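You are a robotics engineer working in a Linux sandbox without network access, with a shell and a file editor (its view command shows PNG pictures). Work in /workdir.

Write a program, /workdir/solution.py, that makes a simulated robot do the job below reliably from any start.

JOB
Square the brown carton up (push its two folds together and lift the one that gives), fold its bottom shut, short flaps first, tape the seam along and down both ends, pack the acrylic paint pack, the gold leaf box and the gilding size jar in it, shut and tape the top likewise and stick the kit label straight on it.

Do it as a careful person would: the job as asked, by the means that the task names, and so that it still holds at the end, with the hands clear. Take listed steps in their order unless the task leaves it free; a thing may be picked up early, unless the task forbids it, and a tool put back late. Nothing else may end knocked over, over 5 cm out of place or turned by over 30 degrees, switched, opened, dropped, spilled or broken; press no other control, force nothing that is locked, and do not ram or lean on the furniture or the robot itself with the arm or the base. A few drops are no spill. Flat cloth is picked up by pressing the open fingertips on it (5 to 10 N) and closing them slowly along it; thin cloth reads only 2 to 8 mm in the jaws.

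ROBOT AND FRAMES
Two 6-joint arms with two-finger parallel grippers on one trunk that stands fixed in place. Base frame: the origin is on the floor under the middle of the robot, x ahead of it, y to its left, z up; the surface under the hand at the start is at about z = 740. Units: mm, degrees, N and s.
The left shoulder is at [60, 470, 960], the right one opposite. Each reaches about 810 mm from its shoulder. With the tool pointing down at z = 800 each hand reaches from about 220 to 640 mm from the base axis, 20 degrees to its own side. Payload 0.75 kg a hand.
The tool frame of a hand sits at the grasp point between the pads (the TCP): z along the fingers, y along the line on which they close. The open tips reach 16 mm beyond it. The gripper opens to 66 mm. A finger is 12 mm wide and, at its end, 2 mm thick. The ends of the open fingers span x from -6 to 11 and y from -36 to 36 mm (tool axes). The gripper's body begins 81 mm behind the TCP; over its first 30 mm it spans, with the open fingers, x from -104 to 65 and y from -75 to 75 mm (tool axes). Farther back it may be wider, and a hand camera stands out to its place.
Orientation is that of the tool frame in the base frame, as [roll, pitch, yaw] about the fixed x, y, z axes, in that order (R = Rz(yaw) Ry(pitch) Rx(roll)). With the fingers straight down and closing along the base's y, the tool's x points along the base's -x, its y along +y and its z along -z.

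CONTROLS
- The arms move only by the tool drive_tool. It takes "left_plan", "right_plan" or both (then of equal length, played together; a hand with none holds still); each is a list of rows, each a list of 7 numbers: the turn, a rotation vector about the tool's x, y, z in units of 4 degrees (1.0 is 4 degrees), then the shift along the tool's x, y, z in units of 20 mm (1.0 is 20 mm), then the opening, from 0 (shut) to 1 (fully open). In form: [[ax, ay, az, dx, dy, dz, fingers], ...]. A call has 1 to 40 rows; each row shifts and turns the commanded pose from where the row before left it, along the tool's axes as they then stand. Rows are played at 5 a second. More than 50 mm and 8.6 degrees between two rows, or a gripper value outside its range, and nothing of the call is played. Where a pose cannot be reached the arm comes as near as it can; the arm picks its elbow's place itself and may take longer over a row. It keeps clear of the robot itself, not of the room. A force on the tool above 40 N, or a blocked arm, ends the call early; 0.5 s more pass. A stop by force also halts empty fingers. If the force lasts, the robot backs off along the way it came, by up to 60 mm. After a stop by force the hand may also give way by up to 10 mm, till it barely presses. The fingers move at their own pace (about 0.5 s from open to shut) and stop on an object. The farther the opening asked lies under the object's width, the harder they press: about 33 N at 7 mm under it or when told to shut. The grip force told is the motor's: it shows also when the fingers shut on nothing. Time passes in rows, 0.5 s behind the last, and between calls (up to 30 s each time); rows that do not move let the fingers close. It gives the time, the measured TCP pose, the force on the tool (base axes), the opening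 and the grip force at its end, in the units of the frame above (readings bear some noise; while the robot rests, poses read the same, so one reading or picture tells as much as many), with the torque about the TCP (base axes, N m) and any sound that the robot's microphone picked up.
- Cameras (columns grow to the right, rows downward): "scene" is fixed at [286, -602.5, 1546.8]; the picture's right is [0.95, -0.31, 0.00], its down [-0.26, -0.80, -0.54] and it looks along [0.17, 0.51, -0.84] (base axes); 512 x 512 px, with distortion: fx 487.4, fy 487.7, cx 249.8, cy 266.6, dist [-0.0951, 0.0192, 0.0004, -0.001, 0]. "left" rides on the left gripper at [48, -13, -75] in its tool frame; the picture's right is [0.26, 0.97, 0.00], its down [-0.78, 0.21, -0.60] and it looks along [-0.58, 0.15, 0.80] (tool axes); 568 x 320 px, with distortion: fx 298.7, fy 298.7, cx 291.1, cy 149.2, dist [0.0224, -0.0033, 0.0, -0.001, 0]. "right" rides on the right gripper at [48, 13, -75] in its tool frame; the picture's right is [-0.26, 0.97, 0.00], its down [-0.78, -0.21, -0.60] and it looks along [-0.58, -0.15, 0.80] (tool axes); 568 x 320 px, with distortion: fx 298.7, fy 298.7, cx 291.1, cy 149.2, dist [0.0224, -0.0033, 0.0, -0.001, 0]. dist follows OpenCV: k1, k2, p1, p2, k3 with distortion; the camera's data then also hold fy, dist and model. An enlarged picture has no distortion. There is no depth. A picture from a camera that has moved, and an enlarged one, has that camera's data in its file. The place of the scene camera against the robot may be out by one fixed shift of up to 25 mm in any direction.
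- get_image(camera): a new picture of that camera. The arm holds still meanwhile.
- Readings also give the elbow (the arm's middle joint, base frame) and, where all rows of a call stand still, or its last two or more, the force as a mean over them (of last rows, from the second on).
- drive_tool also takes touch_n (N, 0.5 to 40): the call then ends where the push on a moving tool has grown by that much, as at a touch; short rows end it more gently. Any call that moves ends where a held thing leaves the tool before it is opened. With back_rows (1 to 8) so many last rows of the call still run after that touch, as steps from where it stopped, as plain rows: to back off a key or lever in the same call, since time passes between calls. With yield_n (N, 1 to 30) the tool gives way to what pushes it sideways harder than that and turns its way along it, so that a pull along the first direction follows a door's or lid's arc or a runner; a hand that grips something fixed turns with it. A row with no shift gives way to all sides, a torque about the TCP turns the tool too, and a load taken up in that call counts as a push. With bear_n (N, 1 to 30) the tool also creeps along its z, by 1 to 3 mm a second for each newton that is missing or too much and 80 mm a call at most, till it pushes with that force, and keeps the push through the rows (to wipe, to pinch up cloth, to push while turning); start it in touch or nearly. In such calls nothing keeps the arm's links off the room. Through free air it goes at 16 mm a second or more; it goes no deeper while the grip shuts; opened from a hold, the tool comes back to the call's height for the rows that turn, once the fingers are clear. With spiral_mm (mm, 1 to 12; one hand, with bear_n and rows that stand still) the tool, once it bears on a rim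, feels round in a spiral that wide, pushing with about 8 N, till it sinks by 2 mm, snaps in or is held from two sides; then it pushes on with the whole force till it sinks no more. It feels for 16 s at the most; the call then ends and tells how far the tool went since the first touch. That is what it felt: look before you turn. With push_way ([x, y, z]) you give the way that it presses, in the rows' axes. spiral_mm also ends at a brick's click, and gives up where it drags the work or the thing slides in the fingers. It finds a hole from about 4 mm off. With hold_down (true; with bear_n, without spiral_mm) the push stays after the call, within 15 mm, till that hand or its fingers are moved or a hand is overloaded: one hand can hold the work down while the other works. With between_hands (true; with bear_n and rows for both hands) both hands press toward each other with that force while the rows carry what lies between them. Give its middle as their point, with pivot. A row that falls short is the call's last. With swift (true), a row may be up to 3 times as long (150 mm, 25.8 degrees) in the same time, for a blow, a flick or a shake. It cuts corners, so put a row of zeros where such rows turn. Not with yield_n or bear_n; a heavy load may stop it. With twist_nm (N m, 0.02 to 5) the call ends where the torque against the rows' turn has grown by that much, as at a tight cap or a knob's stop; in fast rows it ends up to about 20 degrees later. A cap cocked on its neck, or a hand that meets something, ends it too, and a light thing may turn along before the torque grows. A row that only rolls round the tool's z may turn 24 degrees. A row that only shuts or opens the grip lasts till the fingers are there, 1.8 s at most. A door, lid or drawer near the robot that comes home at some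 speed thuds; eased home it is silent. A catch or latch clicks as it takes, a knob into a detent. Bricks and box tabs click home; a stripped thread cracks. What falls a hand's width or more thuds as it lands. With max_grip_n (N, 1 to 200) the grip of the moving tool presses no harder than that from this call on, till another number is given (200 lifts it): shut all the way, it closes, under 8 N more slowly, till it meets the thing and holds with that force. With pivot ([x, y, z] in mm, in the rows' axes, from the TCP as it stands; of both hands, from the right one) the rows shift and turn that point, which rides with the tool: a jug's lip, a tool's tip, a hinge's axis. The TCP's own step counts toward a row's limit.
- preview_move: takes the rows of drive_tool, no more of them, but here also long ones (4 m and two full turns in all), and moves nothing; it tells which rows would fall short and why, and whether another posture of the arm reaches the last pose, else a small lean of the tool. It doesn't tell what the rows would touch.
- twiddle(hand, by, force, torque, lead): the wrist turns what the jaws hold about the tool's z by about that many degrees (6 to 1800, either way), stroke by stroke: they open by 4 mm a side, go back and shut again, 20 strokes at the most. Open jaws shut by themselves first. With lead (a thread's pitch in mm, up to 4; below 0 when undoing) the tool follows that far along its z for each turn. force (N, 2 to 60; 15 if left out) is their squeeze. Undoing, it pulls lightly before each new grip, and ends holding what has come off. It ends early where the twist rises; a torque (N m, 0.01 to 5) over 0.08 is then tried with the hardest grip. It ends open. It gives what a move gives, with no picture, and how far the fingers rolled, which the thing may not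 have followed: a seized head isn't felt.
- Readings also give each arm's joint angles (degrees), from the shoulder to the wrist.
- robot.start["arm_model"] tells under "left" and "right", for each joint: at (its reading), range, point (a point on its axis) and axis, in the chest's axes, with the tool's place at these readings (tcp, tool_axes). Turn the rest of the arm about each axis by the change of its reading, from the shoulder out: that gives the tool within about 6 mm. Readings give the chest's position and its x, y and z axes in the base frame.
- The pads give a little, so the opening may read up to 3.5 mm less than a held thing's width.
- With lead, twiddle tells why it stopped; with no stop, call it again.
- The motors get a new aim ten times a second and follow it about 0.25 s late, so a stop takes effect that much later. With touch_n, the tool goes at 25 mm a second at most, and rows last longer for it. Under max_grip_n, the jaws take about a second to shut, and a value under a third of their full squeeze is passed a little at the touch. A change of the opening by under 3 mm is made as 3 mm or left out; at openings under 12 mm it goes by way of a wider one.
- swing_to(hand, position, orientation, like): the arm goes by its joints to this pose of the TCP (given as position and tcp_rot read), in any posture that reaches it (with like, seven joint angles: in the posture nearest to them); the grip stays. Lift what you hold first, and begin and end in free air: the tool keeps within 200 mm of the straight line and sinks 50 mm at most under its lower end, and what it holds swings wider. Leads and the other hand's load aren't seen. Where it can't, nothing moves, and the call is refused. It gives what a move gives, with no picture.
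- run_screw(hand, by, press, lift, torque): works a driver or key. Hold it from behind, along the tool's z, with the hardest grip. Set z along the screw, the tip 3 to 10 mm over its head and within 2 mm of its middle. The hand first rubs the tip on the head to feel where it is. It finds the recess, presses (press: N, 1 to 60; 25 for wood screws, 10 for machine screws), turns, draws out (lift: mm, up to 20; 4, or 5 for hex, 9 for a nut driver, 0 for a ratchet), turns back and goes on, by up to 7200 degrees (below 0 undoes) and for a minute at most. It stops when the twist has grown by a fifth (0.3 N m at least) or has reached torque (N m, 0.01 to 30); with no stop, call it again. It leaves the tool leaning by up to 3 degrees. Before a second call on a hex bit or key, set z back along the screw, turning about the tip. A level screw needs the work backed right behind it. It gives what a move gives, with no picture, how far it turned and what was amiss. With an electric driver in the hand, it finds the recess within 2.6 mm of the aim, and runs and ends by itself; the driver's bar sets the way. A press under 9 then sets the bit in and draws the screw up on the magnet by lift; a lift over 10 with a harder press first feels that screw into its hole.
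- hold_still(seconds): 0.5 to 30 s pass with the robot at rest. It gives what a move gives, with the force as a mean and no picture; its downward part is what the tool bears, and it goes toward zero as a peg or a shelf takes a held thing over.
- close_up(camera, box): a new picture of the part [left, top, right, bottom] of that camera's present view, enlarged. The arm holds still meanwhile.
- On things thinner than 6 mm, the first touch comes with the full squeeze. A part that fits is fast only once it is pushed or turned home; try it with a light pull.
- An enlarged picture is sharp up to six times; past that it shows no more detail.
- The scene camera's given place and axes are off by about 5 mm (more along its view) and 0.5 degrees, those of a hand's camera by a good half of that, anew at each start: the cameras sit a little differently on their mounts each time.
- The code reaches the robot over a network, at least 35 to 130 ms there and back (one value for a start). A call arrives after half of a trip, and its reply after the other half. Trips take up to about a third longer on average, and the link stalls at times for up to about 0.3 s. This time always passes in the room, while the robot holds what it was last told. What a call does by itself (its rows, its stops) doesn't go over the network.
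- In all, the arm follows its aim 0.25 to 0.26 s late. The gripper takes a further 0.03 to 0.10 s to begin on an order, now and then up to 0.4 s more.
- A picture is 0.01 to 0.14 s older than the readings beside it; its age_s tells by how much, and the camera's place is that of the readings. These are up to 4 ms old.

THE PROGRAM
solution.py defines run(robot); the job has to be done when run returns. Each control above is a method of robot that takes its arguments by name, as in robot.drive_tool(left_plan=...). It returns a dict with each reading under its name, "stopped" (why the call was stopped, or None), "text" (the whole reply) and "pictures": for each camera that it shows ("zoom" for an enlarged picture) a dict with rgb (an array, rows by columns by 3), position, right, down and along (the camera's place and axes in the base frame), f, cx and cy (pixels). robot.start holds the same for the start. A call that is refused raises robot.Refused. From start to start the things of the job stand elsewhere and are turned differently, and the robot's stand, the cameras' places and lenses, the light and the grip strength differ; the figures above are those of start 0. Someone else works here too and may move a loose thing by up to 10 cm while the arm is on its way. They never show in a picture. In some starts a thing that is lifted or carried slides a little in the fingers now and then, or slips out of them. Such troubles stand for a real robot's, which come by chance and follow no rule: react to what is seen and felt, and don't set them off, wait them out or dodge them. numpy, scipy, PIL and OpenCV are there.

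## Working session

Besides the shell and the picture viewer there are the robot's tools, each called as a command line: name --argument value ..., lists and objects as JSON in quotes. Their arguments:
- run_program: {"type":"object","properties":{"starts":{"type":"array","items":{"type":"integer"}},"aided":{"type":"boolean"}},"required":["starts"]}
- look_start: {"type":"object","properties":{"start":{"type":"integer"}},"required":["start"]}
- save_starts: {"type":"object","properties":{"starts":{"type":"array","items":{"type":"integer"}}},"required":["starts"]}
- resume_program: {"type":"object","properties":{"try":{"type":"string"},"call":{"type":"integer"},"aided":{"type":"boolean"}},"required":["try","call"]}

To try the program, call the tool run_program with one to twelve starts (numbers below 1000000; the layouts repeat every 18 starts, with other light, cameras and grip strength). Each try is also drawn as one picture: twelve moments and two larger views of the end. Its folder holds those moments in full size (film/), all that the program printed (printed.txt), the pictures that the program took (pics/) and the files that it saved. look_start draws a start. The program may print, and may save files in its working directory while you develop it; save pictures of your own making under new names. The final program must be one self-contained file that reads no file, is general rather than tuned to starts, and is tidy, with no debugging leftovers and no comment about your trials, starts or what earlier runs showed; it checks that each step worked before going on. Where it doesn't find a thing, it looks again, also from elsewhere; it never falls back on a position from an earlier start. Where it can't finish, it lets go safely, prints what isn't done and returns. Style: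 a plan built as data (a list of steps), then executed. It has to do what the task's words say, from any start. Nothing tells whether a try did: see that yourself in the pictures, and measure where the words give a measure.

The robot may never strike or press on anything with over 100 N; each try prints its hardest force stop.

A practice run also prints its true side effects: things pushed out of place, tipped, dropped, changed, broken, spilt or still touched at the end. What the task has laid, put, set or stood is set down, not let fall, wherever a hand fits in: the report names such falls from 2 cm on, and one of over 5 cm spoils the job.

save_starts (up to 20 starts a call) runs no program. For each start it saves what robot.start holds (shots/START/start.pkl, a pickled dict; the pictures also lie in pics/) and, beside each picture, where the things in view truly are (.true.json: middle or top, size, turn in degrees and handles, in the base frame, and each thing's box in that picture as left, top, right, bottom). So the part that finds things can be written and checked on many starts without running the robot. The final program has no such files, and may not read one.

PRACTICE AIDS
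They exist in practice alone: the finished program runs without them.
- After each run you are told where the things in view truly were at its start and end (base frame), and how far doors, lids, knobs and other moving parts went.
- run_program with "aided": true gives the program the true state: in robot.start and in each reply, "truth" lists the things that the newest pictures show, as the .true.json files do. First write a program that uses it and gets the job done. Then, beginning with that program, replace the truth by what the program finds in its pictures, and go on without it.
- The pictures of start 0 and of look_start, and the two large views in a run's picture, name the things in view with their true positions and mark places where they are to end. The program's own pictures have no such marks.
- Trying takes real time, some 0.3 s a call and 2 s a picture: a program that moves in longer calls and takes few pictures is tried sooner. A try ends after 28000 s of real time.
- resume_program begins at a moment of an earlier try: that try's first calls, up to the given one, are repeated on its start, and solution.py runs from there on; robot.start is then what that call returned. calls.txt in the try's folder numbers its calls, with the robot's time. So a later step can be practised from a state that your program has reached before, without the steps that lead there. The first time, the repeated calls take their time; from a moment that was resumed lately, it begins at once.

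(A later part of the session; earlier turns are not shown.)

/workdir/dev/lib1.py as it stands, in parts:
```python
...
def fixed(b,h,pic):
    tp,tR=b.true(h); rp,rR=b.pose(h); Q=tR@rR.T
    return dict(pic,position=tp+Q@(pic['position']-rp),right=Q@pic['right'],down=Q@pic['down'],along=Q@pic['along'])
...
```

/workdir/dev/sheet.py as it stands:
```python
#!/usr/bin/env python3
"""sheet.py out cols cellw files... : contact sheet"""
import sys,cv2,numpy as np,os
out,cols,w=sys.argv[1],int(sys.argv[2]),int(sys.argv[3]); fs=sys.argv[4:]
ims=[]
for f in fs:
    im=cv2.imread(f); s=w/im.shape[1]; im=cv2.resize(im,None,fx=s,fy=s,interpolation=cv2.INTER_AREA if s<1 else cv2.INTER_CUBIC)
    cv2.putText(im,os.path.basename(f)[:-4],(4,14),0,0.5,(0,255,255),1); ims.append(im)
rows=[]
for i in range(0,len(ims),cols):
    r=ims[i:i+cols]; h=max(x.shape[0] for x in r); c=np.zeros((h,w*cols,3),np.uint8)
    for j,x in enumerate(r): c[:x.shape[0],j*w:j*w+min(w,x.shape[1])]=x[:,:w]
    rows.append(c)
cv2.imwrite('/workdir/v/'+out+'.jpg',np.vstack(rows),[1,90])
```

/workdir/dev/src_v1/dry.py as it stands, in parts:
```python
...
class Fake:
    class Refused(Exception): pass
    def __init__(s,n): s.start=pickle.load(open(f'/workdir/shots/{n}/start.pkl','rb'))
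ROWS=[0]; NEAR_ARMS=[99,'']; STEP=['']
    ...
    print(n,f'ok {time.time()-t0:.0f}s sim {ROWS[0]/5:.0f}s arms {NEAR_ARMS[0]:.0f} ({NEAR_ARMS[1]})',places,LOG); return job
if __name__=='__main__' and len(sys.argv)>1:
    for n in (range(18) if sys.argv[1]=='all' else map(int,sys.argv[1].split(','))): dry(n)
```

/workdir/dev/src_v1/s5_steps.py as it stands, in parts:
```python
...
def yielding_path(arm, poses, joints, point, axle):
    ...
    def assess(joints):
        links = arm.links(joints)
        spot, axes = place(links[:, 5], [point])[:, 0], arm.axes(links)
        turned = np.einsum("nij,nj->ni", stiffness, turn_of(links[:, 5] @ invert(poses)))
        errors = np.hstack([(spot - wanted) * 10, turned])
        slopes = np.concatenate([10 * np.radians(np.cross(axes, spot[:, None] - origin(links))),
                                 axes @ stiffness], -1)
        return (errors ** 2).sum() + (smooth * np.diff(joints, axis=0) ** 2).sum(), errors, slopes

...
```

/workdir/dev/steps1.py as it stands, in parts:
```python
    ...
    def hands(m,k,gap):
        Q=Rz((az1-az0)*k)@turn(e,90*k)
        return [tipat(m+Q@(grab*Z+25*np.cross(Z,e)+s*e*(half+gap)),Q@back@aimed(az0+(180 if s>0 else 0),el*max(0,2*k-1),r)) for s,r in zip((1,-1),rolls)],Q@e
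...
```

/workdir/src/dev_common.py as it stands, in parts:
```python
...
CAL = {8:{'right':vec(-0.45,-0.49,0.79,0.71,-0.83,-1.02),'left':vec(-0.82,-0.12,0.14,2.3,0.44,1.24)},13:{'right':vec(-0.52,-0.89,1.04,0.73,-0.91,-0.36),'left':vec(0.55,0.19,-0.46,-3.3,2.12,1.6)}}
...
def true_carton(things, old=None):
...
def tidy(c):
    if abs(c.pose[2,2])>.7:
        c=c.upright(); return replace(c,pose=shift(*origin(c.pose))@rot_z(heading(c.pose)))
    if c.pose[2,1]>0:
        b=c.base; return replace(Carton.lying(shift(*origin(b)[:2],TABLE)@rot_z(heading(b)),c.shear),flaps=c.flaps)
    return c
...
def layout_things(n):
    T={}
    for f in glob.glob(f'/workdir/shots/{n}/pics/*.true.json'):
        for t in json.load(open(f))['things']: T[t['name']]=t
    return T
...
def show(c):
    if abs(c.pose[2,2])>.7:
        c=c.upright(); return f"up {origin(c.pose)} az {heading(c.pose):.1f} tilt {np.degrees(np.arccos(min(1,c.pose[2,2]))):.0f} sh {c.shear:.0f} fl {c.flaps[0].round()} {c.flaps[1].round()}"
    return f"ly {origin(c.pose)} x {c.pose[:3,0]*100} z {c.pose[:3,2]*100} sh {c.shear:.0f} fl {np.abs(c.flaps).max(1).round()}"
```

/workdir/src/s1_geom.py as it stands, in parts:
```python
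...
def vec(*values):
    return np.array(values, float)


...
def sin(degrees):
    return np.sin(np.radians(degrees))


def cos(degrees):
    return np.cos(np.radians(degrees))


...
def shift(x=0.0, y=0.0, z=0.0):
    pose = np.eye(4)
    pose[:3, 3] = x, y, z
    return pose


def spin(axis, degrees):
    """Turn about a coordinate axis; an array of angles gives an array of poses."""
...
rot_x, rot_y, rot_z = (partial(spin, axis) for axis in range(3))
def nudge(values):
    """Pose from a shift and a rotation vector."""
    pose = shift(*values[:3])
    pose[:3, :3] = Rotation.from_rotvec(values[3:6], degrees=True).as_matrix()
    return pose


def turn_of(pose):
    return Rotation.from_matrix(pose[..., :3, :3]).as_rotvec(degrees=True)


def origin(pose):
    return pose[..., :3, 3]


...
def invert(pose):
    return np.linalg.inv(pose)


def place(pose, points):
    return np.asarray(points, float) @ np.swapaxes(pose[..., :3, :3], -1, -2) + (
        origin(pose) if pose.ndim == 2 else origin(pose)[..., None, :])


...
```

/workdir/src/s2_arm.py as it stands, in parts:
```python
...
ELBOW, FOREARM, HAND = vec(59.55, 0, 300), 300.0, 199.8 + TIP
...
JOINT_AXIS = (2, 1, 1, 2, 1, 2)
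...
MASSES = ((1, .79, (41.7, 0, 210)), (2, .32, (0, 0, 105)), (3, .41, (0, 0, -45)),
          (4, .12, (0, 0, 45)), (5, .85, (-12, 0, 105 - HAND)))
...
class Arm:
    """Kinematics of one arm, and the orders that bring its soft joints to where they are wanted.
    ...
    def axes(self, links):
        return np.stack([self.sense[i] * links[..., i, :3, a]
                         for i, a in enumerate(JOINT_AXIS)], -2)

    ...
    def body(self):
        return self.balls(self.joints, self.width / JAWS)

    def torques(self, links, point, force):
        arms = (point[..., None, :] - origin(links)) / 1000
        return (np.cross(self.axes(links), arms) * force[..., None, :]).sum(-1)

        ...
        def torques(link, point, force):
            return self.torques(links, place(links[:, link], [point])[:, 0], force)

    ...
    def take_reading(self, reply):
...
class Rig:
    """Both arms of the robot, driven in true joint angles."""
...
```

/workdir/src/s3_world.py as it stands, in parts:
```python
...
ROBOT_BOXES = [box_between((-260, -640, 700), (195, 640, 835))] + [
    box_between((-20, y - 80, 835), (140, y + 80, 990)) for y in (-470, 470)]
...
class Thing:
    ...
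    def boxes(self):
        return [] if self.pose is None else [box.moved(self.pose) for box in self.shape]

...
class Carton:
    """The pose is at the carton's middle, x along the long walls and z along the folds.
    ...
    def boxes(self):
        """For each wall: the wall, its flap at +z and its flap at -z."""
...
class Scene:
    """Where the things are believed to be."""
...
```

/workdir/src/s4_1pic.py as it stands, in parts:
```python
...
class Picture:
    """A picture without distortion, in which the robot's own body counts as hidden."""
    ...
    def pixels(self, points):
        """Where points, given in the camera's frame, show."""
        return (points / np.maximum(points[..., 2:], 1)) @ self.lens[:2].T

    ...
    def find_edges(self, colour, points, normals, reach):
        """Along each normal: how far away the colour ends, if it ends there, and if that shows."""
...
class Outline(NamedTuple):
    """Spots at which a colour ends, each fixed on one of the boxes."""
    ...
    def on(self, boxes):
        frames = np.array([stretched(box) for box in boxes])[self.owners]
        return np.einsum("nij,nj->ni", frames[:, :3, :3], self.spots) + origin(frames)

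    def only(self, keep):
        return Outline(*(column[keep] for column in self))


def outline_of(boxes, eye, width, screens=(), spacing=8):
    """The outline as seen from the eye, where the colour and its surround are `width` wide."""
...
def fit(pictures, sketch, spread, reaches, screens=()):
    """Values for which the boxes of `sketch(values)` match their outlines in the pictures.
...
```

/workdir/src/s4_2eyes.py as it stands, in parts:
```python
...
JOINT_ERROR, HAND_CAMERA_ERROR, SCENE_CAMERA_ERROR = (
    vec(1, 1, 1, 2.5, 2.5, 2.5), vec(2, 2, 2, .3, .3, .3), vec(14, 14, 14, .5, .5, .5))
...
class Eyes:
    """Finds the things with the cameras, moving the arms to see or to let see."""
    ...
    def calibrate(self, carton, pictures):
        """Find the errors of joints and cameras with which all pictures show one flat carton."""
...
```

```bash
cd /workdir; cat runs/058_start13/log.txt; python dev/sheet.py a 6 340 $(ls runs/058_start13/pics/*.png)
```

```text
      swing left [51.  12.2 82.8 -0.  86.4 50.7] [51.  12.2 82.8 -0.  86.4 50.7]
      swing right [51.3 13.3 80.9 -0.1 87.2 51.1] [51.3 13.3 80.9 -0.1 87.2 51.1]
('ly [ 413.4 -266.9  746.1] x [  4.8 -99.9   0. ] z [-99.9  -4.8   0. ] sh 2 fl [0. 0.]', 72, 100) 15.06285548210144
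('ly [ 412.2 -203.5  746.1] x [   0.4 -100.     0. ] z [-100.    -0.4    0. ] sh 2 fl [0. 0.]', 105, 122) 15.063081979751587
('ly [ 429.6 -201.   746.1] x [  -0.6 -100.     0. ] z [-100.     0.6    0. ] sh 2 fl [0. 0.]', 211, 213) 15.063220739364624
left 11 58.50260066986084
right 22 120.5688796043396
ly [ 403.7 -194.7  746.1] x [   0.7 -100.     0. ] z [-100.    -0.7    0. ] sh 2 fl [0. 0.] 2731 2813 131.32859683036804
[[-19.    1.9   6.    0.1  -0.6  -0.3]
 [  0.8   0.4  -0.2  -3.3   2.4   2.1]
 [  0.5  -0.3   0.8   0.8  -0.7   0.1]
 [  0.8   2.8   1.9  -0.3  -0.2  -0.2]
 [  2.2  -1.    0.1  -0.2   0.2   0.1]]
true ly [ 410.  -200.   746.2] x [  -0.  -100.    -0.1] z [-100.    0.    0.] sh 2 fl [0. 0.]
done 72 210.2 146.74983930587769
```

View /workdir/v/a.jpg

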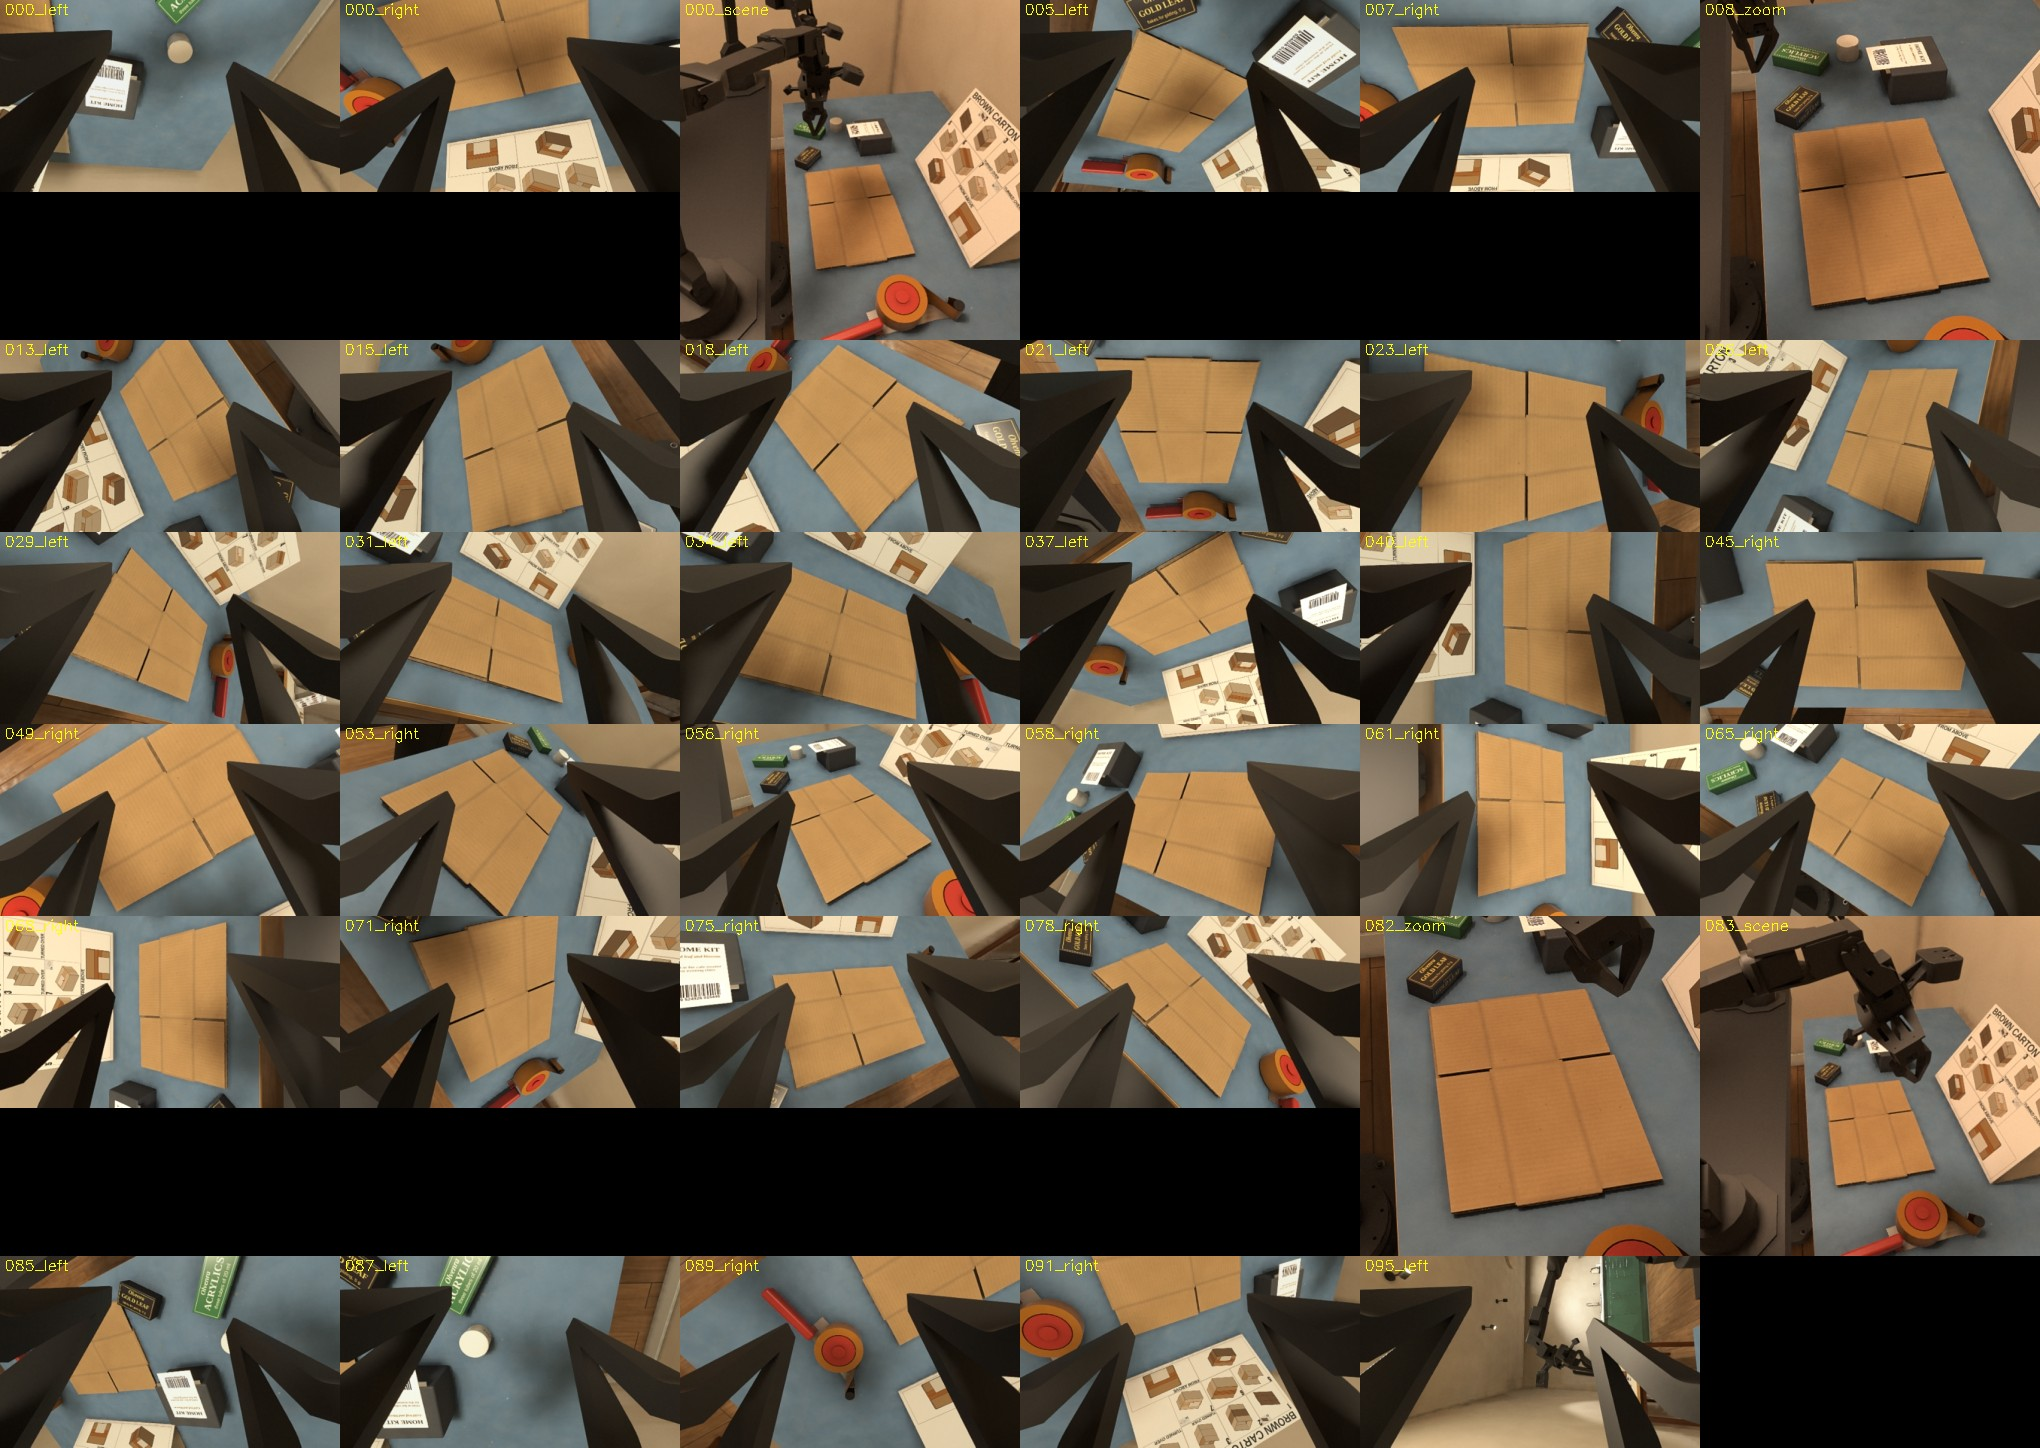

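```bash
cd /workdir/src; cat > off.py <<'P'
"""offline vision helpers"""
import sys,glob,copy
for f in ['s1_geom.py','s2_arm.py','s3_world.py']+sorted(glob.glob('/workdir/src/s4_*.py'))+['dev_common.py']: exec(compile(open(f if f[0]=='/' else '/workdir/src/'+f).read(),f,'exec'))
class Fake:
    class Refused(Exception): pass
    def __init__(s,start): s.start=start
def load(run,calibrated=False):
    D=pickle.load(open(glob.glob(f'/workdir/runs/{run}*/rec.pkl')[0],'rb')); rig=Rig(Fake(D['start'])); E=Eyes(rig,Scene())
    cams={'scene':E.fixed,**{a.name:c for a,c in E.hands.items()}}; P=[]
    def setcal(v):
        rows=v[12:].reshape(5,6).copy(); E.fixed.error=rows[0]
        for i,(a,c) in enumerate(E.hands.items()): a.offsets,c.error=rows[1+i],rows[3+i]
    for r in D['rec']:
        if r['tag'] not in('start','first','cal'): setcal(D['values'])
        c=cams[r['cam']]
        if c.arm: c.arm.read=r['read']
        p=Picture(c,r['shot'],r['body']); p.tag=r['tag']; p.shot=r['shot']; P.append(p)
    if not calibrated: setcal(D['values']*0)
    E.setcal=setcal
    return E,P,D
def draw(p,boxes,scale=1.,screens=()):
    im=cv2.undistort(p.shot['rgb'],p.lens,vec(*p.shot.get('dist',[0]*5)))[...,::-1].copy(); im[p.shown<.5]//=2; im[p.shown<.5,0]+=60
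    im=cv2.resize(im,None,fx=scale,fy=scale,interpolation=cv2.INTER_CUBIC)
    o=outline_of(boxes,origin(p.pose),4,screens); pts=place(invert(p.pose),o.on(boxes)); n=o.normals@p.pose[:3,:3]
    for c in set(o.colours):
        k=o.colours==c; off,found,vis=p.find_edges(c,pts[k],n[k],4)
        for uv,a,f,v in zip(p.pixels(pts[k]),off,found,vis):
            if v: cv2.circle(im,tuple((((uv+.5)*scale-.5)*16).round().astype(int).tolist()),20,(0,255,0) if f and abs(a)<2.5 else (0,255,255) if f else (0,0,255),-1,cv2.LINE_AA,4)
    return im
def sheet(ims,cols,name='a'):
    w=max(i.shape[1] for i in ims); rows=[]
    for i in range(0,len(ims),cols):
        r=ims[i:i+cols]; c=np.zeros((max(x.shape[0] for x in r),w*cols,3),np.uint8)
        for j,x in enumerate(r): c[:x.shape[0],j*w:j*w+x.shape[1]]=x
        rows.append(c)
    cv2.imwrite(f'/workdir/v/{name}.jpg',np.vstack(rows),[1,90])
def free_camera(p,boxes):
    """the picture's own camera correction against the boxes"""
    keep=p.camera.error.copy()
    def sk(v): p.camera.error=keep+v; return boxes
    r=fit([p],sk,vec(30,30,30,5,5,5),(25,14,8,5,3,3),ROBOT_BOXES); sk(r.values); pose=p.pose; p.camera.error=keep
    return pose,r
P
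cat > /tmp/a1.py <<'P'
exec(open('/workdir/src/off.py').read())
E,P,D=load('058'); T=true_carton(D['truth'].values()); T=tidy(T); print(show(T))
pics=[p for p in P if p.tag in('cal',)]
t=time.time(); s=E.calibrate(Carton(**D['guess']),pics); print(time.time()-t,show(s.thing),s.fit.matched,s.fit.shown); print(s.fit.values[12:].reshape(5,6))
for p in pics:
    pose,r=free_camera(p,s.thing.boxes()); 
    d=pose@invert(p.pose); m=origin(s.thing.pose)
    print(p.camera.name[0],None if p.read is None else p.read.round(),'cam',origin(pose)-origin(p.pose),'rot',turn_of(d),'at carton',place(d,m)-m,r.matched,r.shown)
sheet([draw(p,s.thing.boxes(),1.15) for p in pics[:9]],3)
P
export OMP_NUM_THREADS=1 OPENBLAS_NUM_THREADS=1; python /tmp/a1.py
```

```text
ly [ 410.  -200.   746.1] x [  -0. -100.    0.] z [-100.    0.    0.] sh 2 fl [0. 0.]
4.303748607635498 ly [ 403.7 -194.7  746.1] x [   0.7 -100.     0. ] z [-100.    -0.7    0. ] sh 2 fl [0. 0.] 2731 2813
[[-19.    1.9   6.    0.1  -0.6  -0.3]
 [  0.8   0.4  -0.2  -3.3   2.4   2.1]
 [  0.5  -0.3   0.8   0.8  -0.7   0.1]
 [  0.8   2.8   1.9  -0.3  -0.2  -0.2]
 [  2.2  -1.    0.1  -0.2   0.2   0.1]]
l [68. 19. 77. 18. 38. 92.] cam [-4.  -3.5 -1.3] rot [ 0.2 -0.4  0.3] at carton [-0.6 -1.3 -0.2] 97 101
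l [52. 22. 92. 80. 33. 43.] cam [-2.6 -2.7 -0.4] rot [ 0.3 -0.3  0.2] at carton [-0.2 -0.9 -0.6] 125 134
l [37. 49. 45. 65. 80. 49.] cam [-1.3 -0.5  0. ] rot [ 0.1 -0.2  0.2] at carton [ 0.5 -0.1 -0.3] 90 95
l [ 47.  42.  48.   8.  82. -58.] cam [ 0.5  2.2 -2.6] rot [-0.4 -0.1 -0.1] at carton [ 0.1  0.2 -0.3] 109 114
l [  60.   37.   70.  -34.   32. -100.] cam [-2.  -1.1  0.9] rot [ 0.2 -0.3 -0.2] at carton [-1.4  0.1  0.1] 67 70
l [  77.   15.   91.  -61.   20. -153.] cam [-3.3 -3.5 -1.2] rot [ 0.4 -0.4  0.1] at carton [ 0.  -0.1 -0.6] 134 134
l [ 80.  11. 105. -68.  55. -31.] cam [0.5 0.2 2.1] rot [0.2 0.2 0.1] at carton [0.  1.4 0.8] 165 167
l [ 97.  39.  72. -77.  88. -51.] cam [-2.5 -9.  -0.1] rot [ 0.5 -0.2  0.6] at carton [ 0.6 -3.1 -0.4] 114 115
l [ 86.  54.  34. -64.  85. -83.] cam [-0.3 -3.3  2.3] rot [0.5 0.2 0.3] at carton [-0.6  0.9  0.9] 68 68
l [80. 34. 53. -9. 86. 35.] cam [-3.5  1.3 -5.5] rot [-0.2 -0.7 -0.1] at carton [ 0.1 -0.1 -1.6] 123 127
l [ 79.  49.  35. -24.  52. 150.] cam [-1.3  1.5 -1.3] rot [-0.2 -0.2 -0.1] at carton [ 0.   0.2 -0.5] 97 100
r [  34.   26.   72.  -10.   68. -158.] cam [-3.  -6.9 -1.1] rot [ 1.  -0.3 -0.5] at carton [-1.2 -0.5 -1.8] 125 128
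r [ 27.  44.  44.  30. 115.  51.] cam [-1.1 -0.7 -0.8] rot [ 0.  -0.1 -0.3] at carton [-0.5 -0.3 -0.9] 72 76
r [-17.  35.  89.  53. 115.  -5.] cam [-2.8  2.2  0.3] rot [-0.1 -0.3 -0.2] at carton [-0.4  1.8 -0.4] 137 140
r [-48.  -8. 152.  72.  96.  19.] cam [-2.3  1.7 -0.3] rot [-0.  -0.2 -0.3] at carton [0.5 0.9 0.2] 117 122
r [ 10. -36. 155.  96.  20.  85.] cam [-0.6  0.2  0.4] rot [-0.1  0.2 -0.5] at carton [-0.1 -1.3 -0.3] 90 92
r [ 66. -37. 134. -17.  36. 139.] cam [-4.8  0.1 -2.3] rot [-0.1 -0.7  0. ] at carton [ 0.1 -0.2  0.7] 127 127
r [  47.  -37.  131.  -26.   33. -163.] cam [-4.6  0.5 -1.6] rot [ 0.  -0.6  0.1] at carton [-0.1  0.8 -0.3] 147 153
r [ 80.   7.  94. -36. 112. -17.] cam [-7.3  2.3 -5.5] rot [-0.2 -1.1  0.1] at carton [ 0.   1.1 -0.8] 146 146
r [ 73.  33.  67. -32.  76. 159.] cam [0.6 0.3 0.2] rot [ 0.  -0.  -0.2] at carton [ 0.  -0.1  0.3] 123 128
r [  78.   48.   36.  -65.  111. -127.] cam [-3.7 -4.3 -1.1] rot [ 0.3 -0.4  0.2] at carton [-0.1 -2.  -1.3] 162 166
r [115. -12. 148. -82.  80. -91.] cam [-1.3  0.8 -1.9] rot [-0.3 -0.3  0.2] at carton [ 0.1  0.3 -0.5] 145 146
s None cam [-4.1 -1.4 -3.3] rot [ 0.2 -0.4  0. ] at carton [-0.   0.7 -0.9] 192 195
```

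View /workdir/v/a.jpg

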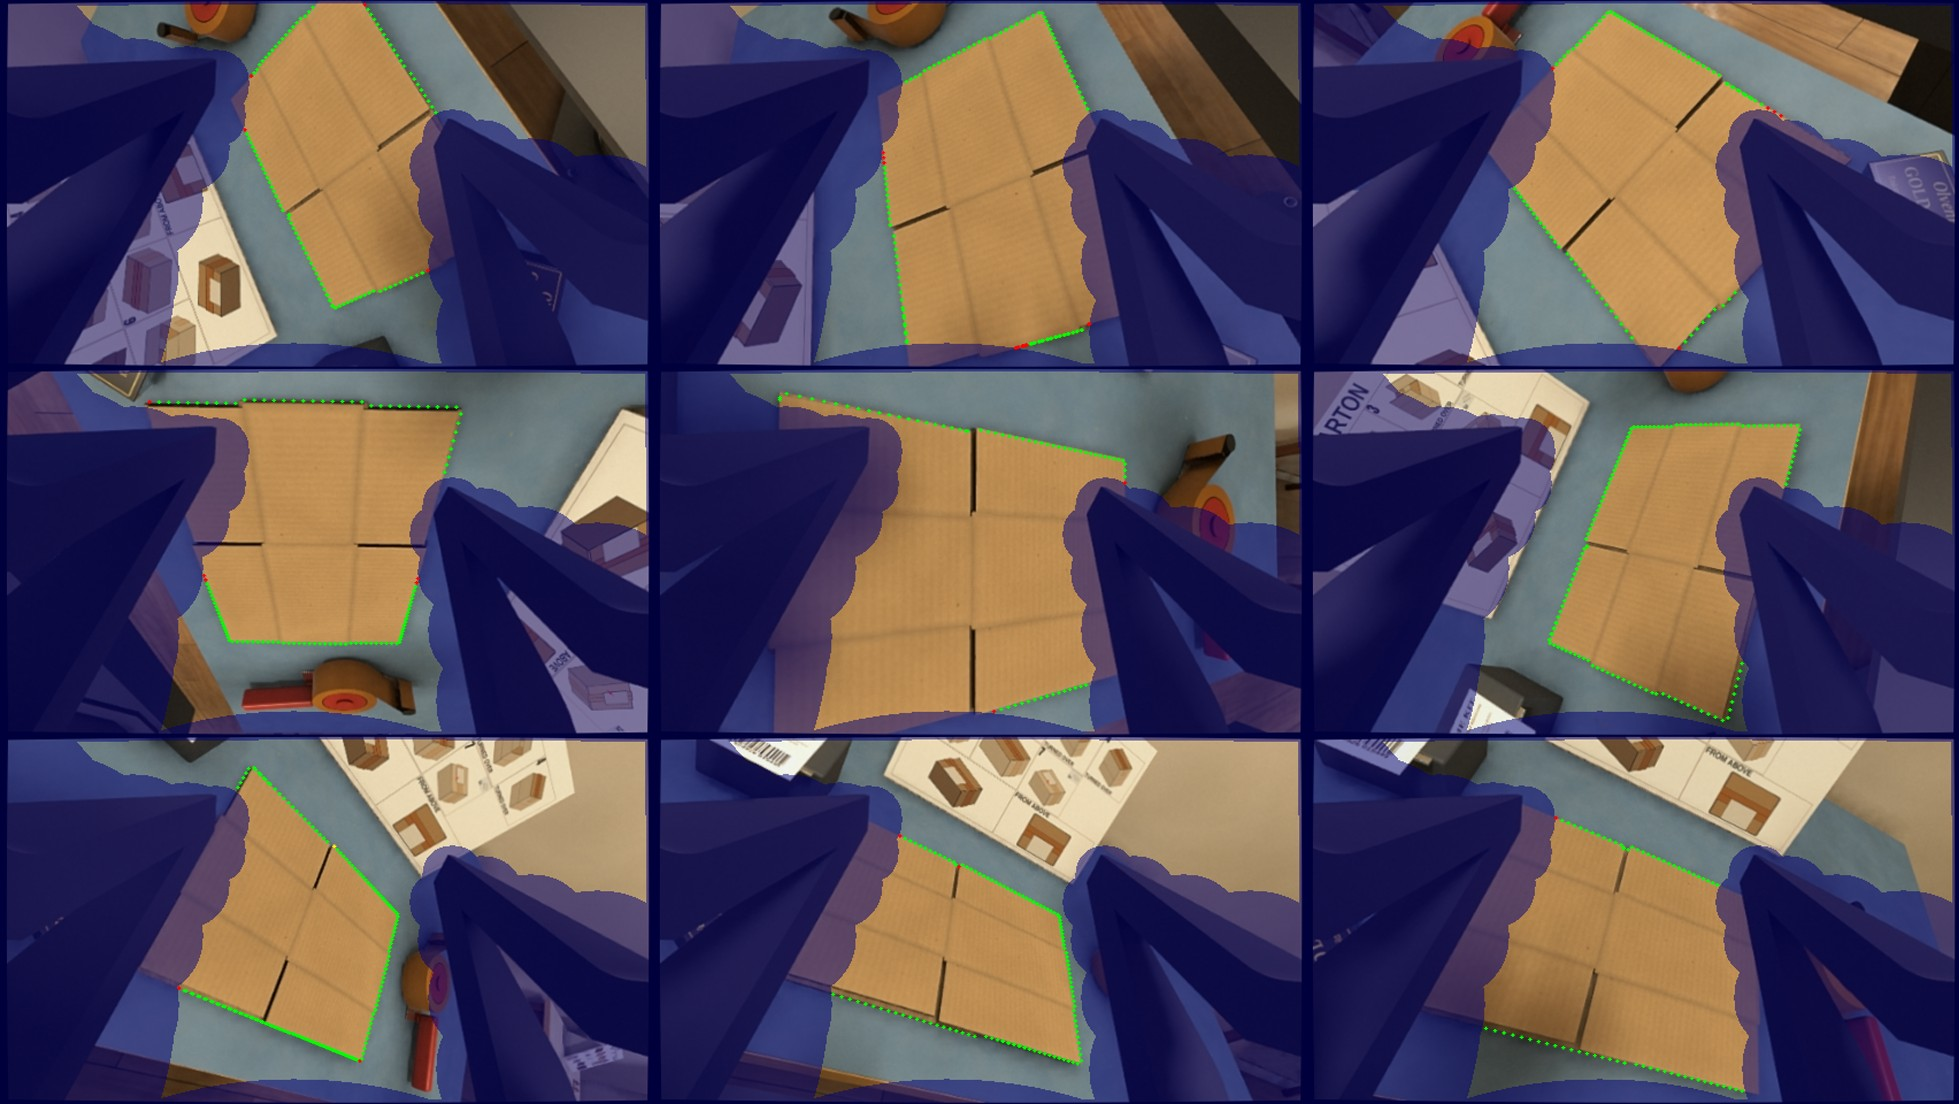

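```bash
cd /workdir/src; cat > /tmp/a2.py <<'P'
exec(open('/workdir/src/off.py').read())
def edges(p,boxes,pose):
    o=outline_of(boxes,origin(pose),4,ROBOT_BOXES); pts=place(invert(pose),o.on(boxes)); n=o.normals@pose[:3,:3]
    off,found,vis=p.find_edges('card',pts,n,3)
    return dict(o=o.only(found),n=n[found],d=(pts*n).sum(1)[found]+off[found],off=off[found],read=p.read,cam=p.camera.name,mount=p.camera.mount,pose=pose)
out={}
E,P,D=load('058'); T=tidy(true_carton(D['truth'].values())); E.setcal(D['values']); L=[]
for p in P:
    if p.tag in('cal','first') and p.camera.arm: pose,r=free_camera(p,T.boxes()); L.append(edges(p,T.boxes(),pose))
out['13b']=(T.__dict__,L)
for n in(8,13):
    rec=pickle.load(open(f'/workdir/runs/007_start{n}/cal.pkl','rb')); st=pickle.load(open(f'/workdir/shots/{n}/start.pkl','rb'))
    rig=Rig(Fake(st)); E=Eyes(rig,Scene()); T=tidy(true_carton(layout_things(n).values())); L=[]; print(show(T))
    for r in rec:
        a=getattr(rig,r['h']); a.offsets=CAL[n][a.name]; a.take_reading(r['r']); shot=dict(r['pic']); 
        p=Picture(E.hands[a],shot,a.body()); pose,f=free_camera(p,T.boxes())
        if f.share>.85 and f.matched>50: L.append(edges(p,T.boxes(),pose))
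    out[str(n)]=(T.__dict__,L)
for k,(T,L) in out.items():
    print(k,len(L),'rms',np.sqrt(np.mean(np.concatenate([l['off'] for l in L])**2)))
    for l in L: l['o']=tuple(l['o'])
pickle.dump(out,open('/tmp/edges.pkl','wb'))
P
cat > /tmp/a3.py <<'P'
exec(open('/workdir/src/off.py').read())
np.set_printoptions(precision=2)
out=pickle.load(open('/tmp/edges.pkl','rb'))
arms={n:Arm(n) for n in('left','right')}
def grav(a,q):
    links=a.links(q)
    return sum(a.torques(links,place(links[:,link],[pt])[:,0],9.81*m*Z)*(np.arange(6)<=link) for link,m,pt in MASSES)
def prep(keys):
    G=[]
    for k in keys:
        T,L=out[k]; T=Carton(**T)
        for h in arms:
            l=[x for x in L if x['cam']==h]; q=np.array([x['read'] for x in l])
            G.append(dict(h=h,T=T,q=q,g=grav(arms[h],q),mount=l[0]['mount'],i=np.concatenate([np.full(len(x['d']),i) for i,x in enumerate(l)]),
              P=np.vstack([Outline(*x['o']).on(T.boxes()) for x in l]),n=np.vstack([x['n'] for x in l]),d=np.concatenate([x['d'] for x in l]),floor=np.concatenate([x['off'] for x in l])))
    return G
def solve(keys,extra,free=True,show_=True):
    G=prep(keys); sig=dict(flex=[0,.1,.1,.5,.5,1],lash=[0,.3,.3,.3,.3,.3],scale=[.5]*6,geo=[3]*3+[.3]*2+[3]*3,sin=[.3]*12)
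    S=np.r_[[15,15,3] if free else [.3,.3,.1],np.tile(np.r_[JOINT_ERROR,HAND_CAMERA_ERROR],2)]
    S=np.r_[S,*[np.tile(np.array(sig[e])+1e-6,2) for e in extra]]
    def res(v):
        R=[]
        for g in G:
            j=list(arms).index(g['h']); a=arms[g['h']]; b=v[3+12*j:15+12*j]; q=g['q']+b[:6]; k=27; pre=np.eye(4); 
            for e in extra:
                m=len(sig[e]); x=v[k+j*m:k+j*m+m]; k+=2*m
                if e=='flex': q=q-x*g['g']
                if e=='lash': q=q-x*np.tanh(g['g']/.05)
                if e=='scale': q=q+x*(g['q']-g['q'].mean(0))/100
                if e=='sin': q=q+x[:6]*(sin(g['q'])-sin(g['q']).mean(0))+x[6:]*(cos(g['q'])-cos(g['q']).mean(0))
                if e=='geo': pre=shift(*a.shoulder)@nudge(np.r_[x[:5],0])@shift(*-a.shoulder); geo=x[5:]
            Lk=a.links(q); H=Lk[:,5].copy()
            if 'geo' in extra: H[:,:3,3]+=Lk[:,1,:3,0]*geo[0]+Lk[:,1,:3,2]*geo[1]+Lk[:,2,:3,2]*geo[2]
            V=invert(pre@H@g['mount']@nudge(b[6:]))[g['i']]; c=origin(g['T'].pose)
            Pw=place(shift(*v[:2])@shift(*c)@rot_z(v[2])@shift(*-c),g['P'])
            R.append(((np.einsum('nij,nj->ni',V[:,:3,:3],Pw)+origin(V))*g['n']).sum(1)-g['d'])
        return np.r_[np.concatenate(R)/3,v/S]
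    s=least_squares(res,S*0,loss='soft_l1',f_scale=.4); e=s.fun[:-len(S)]*3; v=s.x
    print(keys,extra,'free' if free else 'fixed','rms %.2f floor %.2f'%(np.sqrt(np.mean(e**2)),np.sqrt(np.mean(np.concatenate([g['floor'] for g in G])**2))),'carton',v[:3])
    if show_:
        print('     L',v[3:15],'\n     R',v[15:27])
        if extra: print('     x',v[27:])
    return v
if __name__=='__main__':
  for keys in(['8'],['13','13b']):
    for ex in([],['flex'],['lash'],['scale'],['sin'],['geo']): solve(keys,ex)
    solve(keys,[],False)
P
export OMP_NUM_THREADS=1 OPENBLAS_NUM_THREADS=1; python /tmp/a2.py && python /tmp/a3.py
```

```text
ly [ 459.9 -150.   746.1] x [  -0. -100.    0.] z [-100.    0.    0.] sh 2 fl [0. 0.]
ly [ 409.9 -200.   746.1] x [  -0. -100.    0.] z [-100.    0.    0.] sh 2 fl [0. 0.]
13b 24 rms 0.33878713664421034
8 56 rms 0.25538480823521525
13 53 rms 0.26199581030094116
['8'] [] free rms 0.49 floor 0.26 carton [1.36 0.47 0.2 ]
     L [-0.97 -0.16  0.1   2.3   0.47  1.07  0.76 -2.61 -2.46 -0.3   0.08  0.02] 
     R [-0.46 -0.56  0.76  0.68 -0.91 -1.1  -0.51 -0.79 -0.7  -0.19  0.24  0.1 ]
['8'] ['flex'] free rms 0.44 floor 0.26 carton [1.37 0.1  0.19]
     L [-0.96 -0.    0.19  2.3   0.51  1.07  0.76 -2.57 -2.43 -0.31  0.08  0.02] 
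     R [-0.47 -0.22  0.37  0.68 -0.88 -1.06  0.13  0.1  -2.77 -0.23  0.17  0.06]
     x [ 0.   -0.01 -0.04 -0.03 -0.06  0.38  0.    0.01  0.03 -0.33 -0.12 -0.08]
['8'] ['lash'] free rms 0.47 floor 0.26 carton [1.63 0.65 0.21]
     L [-1.   -0.14  0.07  2.3   0.49  1.05  0.66 -2.49 -2.51 -0.29  0.09  0.03] 
     R [-0.44 -0.37  0.61  0.67 -0.91 -1.03 -0.16 -0.56 -1.24 -0.19  0.21  0.08]
     x [-0.   -0.01  0.01 -0.01 -0.02  0.05  0.   -0.03  0.03 -0.04  0.02 -0.13]
['8'] ['scale'] free rms 0.44 floor 0.26 carton [1.72 0.05 0.22]
     L [-0.98 -0.08 -0.07  2.29  0.53  1.08  0.84 -2.61 -2.15 -0.31  0.07  0.02] 
     R [-0.49 -0.2   0.58  0.66 -0.94 -1.11  0.24 -0.04 -2.5  -0.23  0.14  0.05]
     x [ 0.05  0.14  0.25  0.02  0.2   0.01 -0.1   0.13 -0.01  0.39  0.03 -0.02]
['8'] ['sin'] free rms 0.43 floor 0.26 carton [1.59 0.04 0.22]
     L [-0.98 -0.08 -0.07  2.3   0.55  1.08  0.91 -2.53 -2.16 -0.3   0.06  0.01] 
     R [-0.48 -0.38  0.73  0.66 -0.97 -1.13 -0.19 -0.29 -1.84 -0.22  0.19  0.08]
     x [ 0.13  0.06  0.03  0.    0.07 -0.    0.04 -0.07 -0.16  0.05 -0.1   0.02 -0.04  0.06 -0.03  0.2  -0.06 -0.04 -0.   -0.04  0.02 -0.13 -0.02 -0.1 ]
['8'] ['geo'] free rms 0.42 floor 0.26 carton [ 1.53 -1.04  0.05]
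     L [-0.88 -0.04  0.05  2.29  0.48  1.01  0.69 -2.89 -1.3  -0.28  0.1   0.03] 
     R [-0.32  0.37  0.53  0.73 -0.94 -0.73  0.21 -0.22 -2.22 -0.22  0.26  0.08]
     x [ 0.03  1.1   0.38 -0.09 -0.04 -0.02  0.83  1.09 -0.09 -1.   -0.54  0.06 -0.77 -0.1  -0.1  -0.57]
['8'] [] fixed rms 0.49 floor 0.26 carton [0.99 0.15 0.09]
     L [-0.93 -0.17  0.1   2.29  0.47  1.01  0.71 -2.61 -2.35 -0.29  0.11  0.03] 
     R [-0.46 -0.53  0.77  0.7  -0.9  -1.   -0.67 -0.49 -1.03 -0.17  0.3   0.11]
['13', '13b'] [] free rms 0.72 floor 0.30 carton [-3.79  3.99  0.29]
     L [ 0.76  0.25 -0.25 -3.28  2.32  1.89  1.5   1.57  4.49 -0.4  -0.14 -0.18] 
     R [ 0.22 -0.53  0.87  0.81 -0.76  0.05  3.57 -0.49  2.14 -0.15  0.08  0.03]
['13', '13b'] ['flex'] free rms 0.63 floor 0.30 carton [-2.83  3.54  0.24]
     L [ 0.71  0.72 -0.96 -3.29  2.38  1.81  1.6   1.6   4.34 -0.41 -0.13 -0.17] 
     R [ 0.09 -0.19  0.88  0.83 -0.8   0.05  4.26 -0.36  1.1  -0.26 -0.04 -0.05]
     x [ 0.   -0.03  0.11 -0.02 -0.17 -0.69 -0.    0.   -0.05 -0.32 -0.23 -0.2 ]
['13', '13b'] ['lash'] free rms 0.68 floor 0.30 carton [-3.84  4.07  0.27]
     L [ 0.76  0.2  -0.19 -3.28  2.34  1.88  1.53  1.17  4.42 -0.45 -0.14 -0.19] 
     R [ 0.23 -0.46  0.8   0.81 -0.79  0.14  3.82 -0.13  1.7  -0.14  0.06  0.02]
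     x [-0.    0.02 -0.02  0.03 -0.05 -0.08 -0.    0.05  0.03 -0.05 -0.04 -0.1 ]
['13', '13b'] ['scale'] free rms 0.63 floor 0.30 carton [-3.47  3.45  0.26]
     L [ 0.75  0.26 -0.35 -3.27  2.38  1.86  1.54  1.45  5.15 -0.41 -0.13 -0.17] 
     R [ 0.14 -0.33  0.83  0.83 -0.82  0.05  4.21 -0.33  1.14 -0.26 -0.02 -0.04]
     x [ 0.24  0.08  0.21  0.02  0.09 -0.02 -0.06  0.59  0.31  0.36  0.3  -0.02]
['13', '13b'] ['sin'] free rms 0.61 floor 0.30 carton [-3.86  3.31  0.24]
     L [ 0.78  0.25 -0.32 -3.26  2.36  1.86  1.54  1.16  4.99 -0.43 -0.13 -0.17] 
     R [ 0.16 -0.39  0.89  0.82 -0.81  0.06  3.99 -0.27  1.17 -0.24  0.02 -0.01]
     x [ 0.45  0.03 -0.22 -0.03  0.1  -0.04  0.11  0.06 -0.17  0.08  0.06  0.07 -0.05  0.4   0.05  0.21  0.01  0.03 -0.09 -0.14 -0.21  0.   -0.17 -0.02]
['13', '13b'] ['geo'] free rms 0.56 floor 0.30 carton [-0.9   3.56  0.29]
     L [ 0.56  0.01 -0.09 -3.29  2.34  1.79  1.38  1.41  5.05 -0.4  -0.09 -0.12] 
     R [ 0.05  0.13  0.62  0.82 -0.92  0.02  4.69 -1.13  2.33 -0.26 -0.09 -0.09]
     x [-0.08 -0.95 -0.19  0.14  0.03  0.38  1.71  0.5   0.11  0.72 -0.03  0.05 -0.51 -0.38  0.   -0.59]
['13', '13b'] [] fixed rms 0.72 floor 0.30 carton [-3.41  3.53  0.23]
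     L [ 0.75  0.24 -0.28 -3.28  2.3   1.85  1.39  1.4   4.97 -0.41 -0.11 -0.15] 
     R [ 0.15 -0.53  0.87  0.81 -0.76  0.04  3.63 -0.49  2.15 -0.15  0.07  0.03]
```

```bash
cd /workdir/src; python - <<'P'
s=open('/tmp/a3.py').read()
s=s.replace("sin=[.3]*12)","sin=[.3]*12,lens=[1,1,1,1],dims=[1,1,1,.3,.3],sin2=[.2]*12,sin3=[.2]*12,axes=[.3]*8)")
s=s.replace("                if e=='geo'","""                if e in('sin2','sin3'): w=int(e[3])*g['q']; q=q+x[:6]*sin(w)+x[6:]*cos(w)
                if e=='lens': lens=x/100
                if e=='dims': dims=x
                if e=='axes': axes=x
                if e=='geo'""")
s=s.replace("""            R.append(((np.einsum('nij,nj->ni',V[:,:3,:3],Pw)+origin(V))*g['n']).sum(1)-g['d'])""","""            if 'dims' in extra: Pw=Pw+(Pw-c)*np.r_[dims[:2]/100,dims[2]/10]
            C=np.einsum('nij,nj->ni',V[:,:3,:3],Pw)+origin(V)
            if 'lens' in extra:
                r2=(C[:,0]**2+C[:,1]**2)/C[:,2]**2; C[:,:2]=C[:,:2]*(1+lens[0]+lens[3]*r2)[:,None]+C[:,2:]*lens[1:3]
            R.append((C*g['n']).sum(1)-g['d'])""")
s=s.replace("            if 'geo' in extra: H","""            if 'axes' in extra:
                st=(shift(*a.shoulder),rot_x(axes[0]),shift(*ELBOW)@rot_x(axes[1])@rot_z(axes[2]),shift(z=FOREARM)@rot_x(axes[3]),rot_x(axes[4]),rot_x(axes[5])@shift(z=HAND)); H=np.eye(4)
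                for i in range(6): H=H@st[i]@spin(JOINT_AXIS[i],a.sense[i]*q[:,i])
            if 'geo' in extra: H""")
s=s[:s.index("if __name__")]+"""if __name__=='__main__':
  for keys in(['8'],['13'],['13b']):
    for ex in([],['lens'],['dims'],['sin2'],['sin3'],['axes'],['lens','dims','flex']): solve(keys,ex)
"""
open('/tmp/a3.py','w').write(s)
P
export OMP_NUM_THREADS=1 OPENBLAS_NUM_THREADS=1; python /tmp/a3.py | grep -v '^     [LR]'
```

```text
['8'] [] free rms 0.49 floor 0.26 carton [1.36 0.47 0.2 ]
['8'] ['lens'] free rms 0.46 floor 0.26 carton [1.18 0.41 0.18]
     x [ 0.13 -0.21 -0.46  0.3  -0.2  -0.35 -0.88  0.47]
['8'] ['dims'] free rms 0.44 floor 0.26 carton [1.15 0.56 0.23]
     x [-0.42 -0.32 -0.65  0.    0.   -0.43 -0.04 -0.91  0.    0.  ]
['8'] ['sin2'] free rms 0.43 floor 0.26 carton [ 1.13 -0.22  0.19]
     x [ 0.04 -0.   -0.07  0.   -0.02 -0.04 -0.03 -0.04 -0.06  0.01 -0.07  0.02 -0.03  0.08  0.04  0.1   0.    0.03  0.02  0.01  0.02 -0.02  0.04  0.02]
['8'] ['sin3'] free rms 0.44 floor 0.26 carton [ 0.75 -0.25  0.15]
     x [ 0.02 -0.   -0.03 -0.   -0.03  0.01 -0.02  0.01  0.02  0.   -0.01  0.   -0.01  0.11  0.03  0.06  0.03 -0.03  0.01 -0.03 -0.01 -0.01 -0.01  0.02]
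['8'] ['axes'] free rms 0.44 floor 0.26 carton [1.2  0.63 0.15]
     x [ 0.02  0.05 -0.1  -0.02  0.07 -0.02 -0.    0.   -0.45  0.11  0.14  0.01 -0.01  0.01  0.    0.  ]
['8'] ['lens', 'dims', 'flex'] free rms 0.39 floor 0.26 carton [1.2  0.38 0.21]
     x [ 0.63 -0.26  0.01 -0.   -0.42 -0.4  -0.43 -0.37 -0.88 -0.81 -0.66  0.   -0.   -0.05  0.33 -0.38 -0.   -0.    0.   -0.01 -0.05 -0.03 -0.1   0.35  0.    0.01  0.03 -0.28 -0.1  -0.15]
['13'] [] free rms 0.53 floor 0.26 carton [-2.53  4.77  0.21]
['13'] ['lens'] free rms 0.52 floor 0.26 carton [-2.39  4.69  0.19]
     x [ 0.53 -0.24 -0.09 -0.09  0.24 -0.02 -0.75  0.42]
['13'] ['dims'] free rms 0.50 floor 0.26 carton [-2.22  4.23  0.31]
     x [ 0.25  0.53 -0.05  0.    0.    0.01  0.31 -0.59  0.    0.  ]
['13'] ['sin2'] free rms 0.45 floor 0.26 carton [-1.47  5.64  0.36]
     x [ 0.32 -0.2  -0.01 -0.05 -0.01 -0.01 -0.09 -0.01  0.05 -0.04  0.01  0.07 -0.14  0.03  0.    0.12  0.04  0.05  0.05  0.07  0.06 -0.01  0.01  0.04]
['13'] ['sin3'] free rms 0.45 floor 0.26 carton [-1.87  5.62  0.35]
     x [ 0.02 -0.08 -0.   -0.05 -0.01 -0.01 -0.14  0.02  0.02 -0.02  0.01  0.04 -0.04  0.06  0.06  0.07  0.03 -0.08  0.09  0.08 -0.01 -0.01 -0.04 -0.04]
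['13'] ['axes'] free rms 0.48 floor 0.26 carton [-2.65  4.87  0.35]
     x [ 0.06 -0.08  0.08 -0.1   0.14 -0.05 -0.   -0.   -0.21  0.09  0.18 -0.01  0.   -0.03  0.    0.  ]
['13'] ['lens', 'dims', 'flex'] free rms 0.46 floor 0.26 carton [-1.18  4.19  0.35]
     x [ 0.45 -0.24  0.11 -0.3  -0.16 -0.06 -0.6  -0.21 -0.05  0.24 -0.09 -0.   -0.    0.43  0.72 -0.24 -0.   -0.   -0.   -0.02  0.02 -0.03 -0.1  -0.1   0.   -0.01 -0.04 -0.28 -0.03 -0.93]
['13b'] [] free rms 0.73 floor 0.34 carton [-5.68  4.67  0.58]
['13b'] ['lens'] free rms 0.68 floor 0.34 carton [-5.59  4.58  0.52]
     x [ 0.6  -0.9  -0.01  0.08 -0.96 -0.98  0.1   1.14]
['13b'] ['dims'] free rms 0.67 floor 0.34 carton [-5.92  5.03  0.66]
     x [ 0.22  0.37 -1.68  0.   -0.   -0.83 -0.53 -1.54  0.    0.  ]
['13b'] ['sin2'] free rms 0.57 floor 0.34 carton [-3.08  2.66  0.44]
     x [ 0.11  0.09 -0.08 -0.03 -0.05 -0.06 -0.06  0.15  0.02  0.03  0.03  0.   -0.04 -0.01  0.01  0.06  0.07  0.15 -0.03 -0.23  0.01 -0.11 -0.02  0.18]
['13b'] ['sin3'] free rms 0.59 floor 0.34 carton [-3.27  3.08  0.43]
     x [ 0.04  0.07 -0.   -0.05 -0.   -0.06 -0.09  0.08  0.05  0.03  0.04 -0.08  0.01  0.1   0.06  0.01 -0.02 -0.12  0.02 -0.05  0.07 -0.15 -0.09 -0.04]
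['13b'] ['axes'] free rms 0.66 floor 0.34 carton [-5.76  4.95  0.75]
     x [ 0.21 -0.02 -0.13 -0.15  0.05  0.09  0.   -0.   -0.1  -0.   -0.01 -0.09  0.12 -0.1   0.    0.  ]
['13b'] ['lens', 'dims', 'flex'] free rms 0.57 floor 0.34 carton [-3.95  4.06  0.46]
     x [ 0.41 -0.28 -0.14 -0.12 -0.22 -0.51 -0.27 -0.12 -0.1  -0.07 -0.99  0.   -0.   -0.59 -0.16 -0.74  0.    0.   -0.   -0.03  0.18 -0.04 -0.19 -0.28  0.   -0.   -0.08 -0.33 -0.14  0.38]
```

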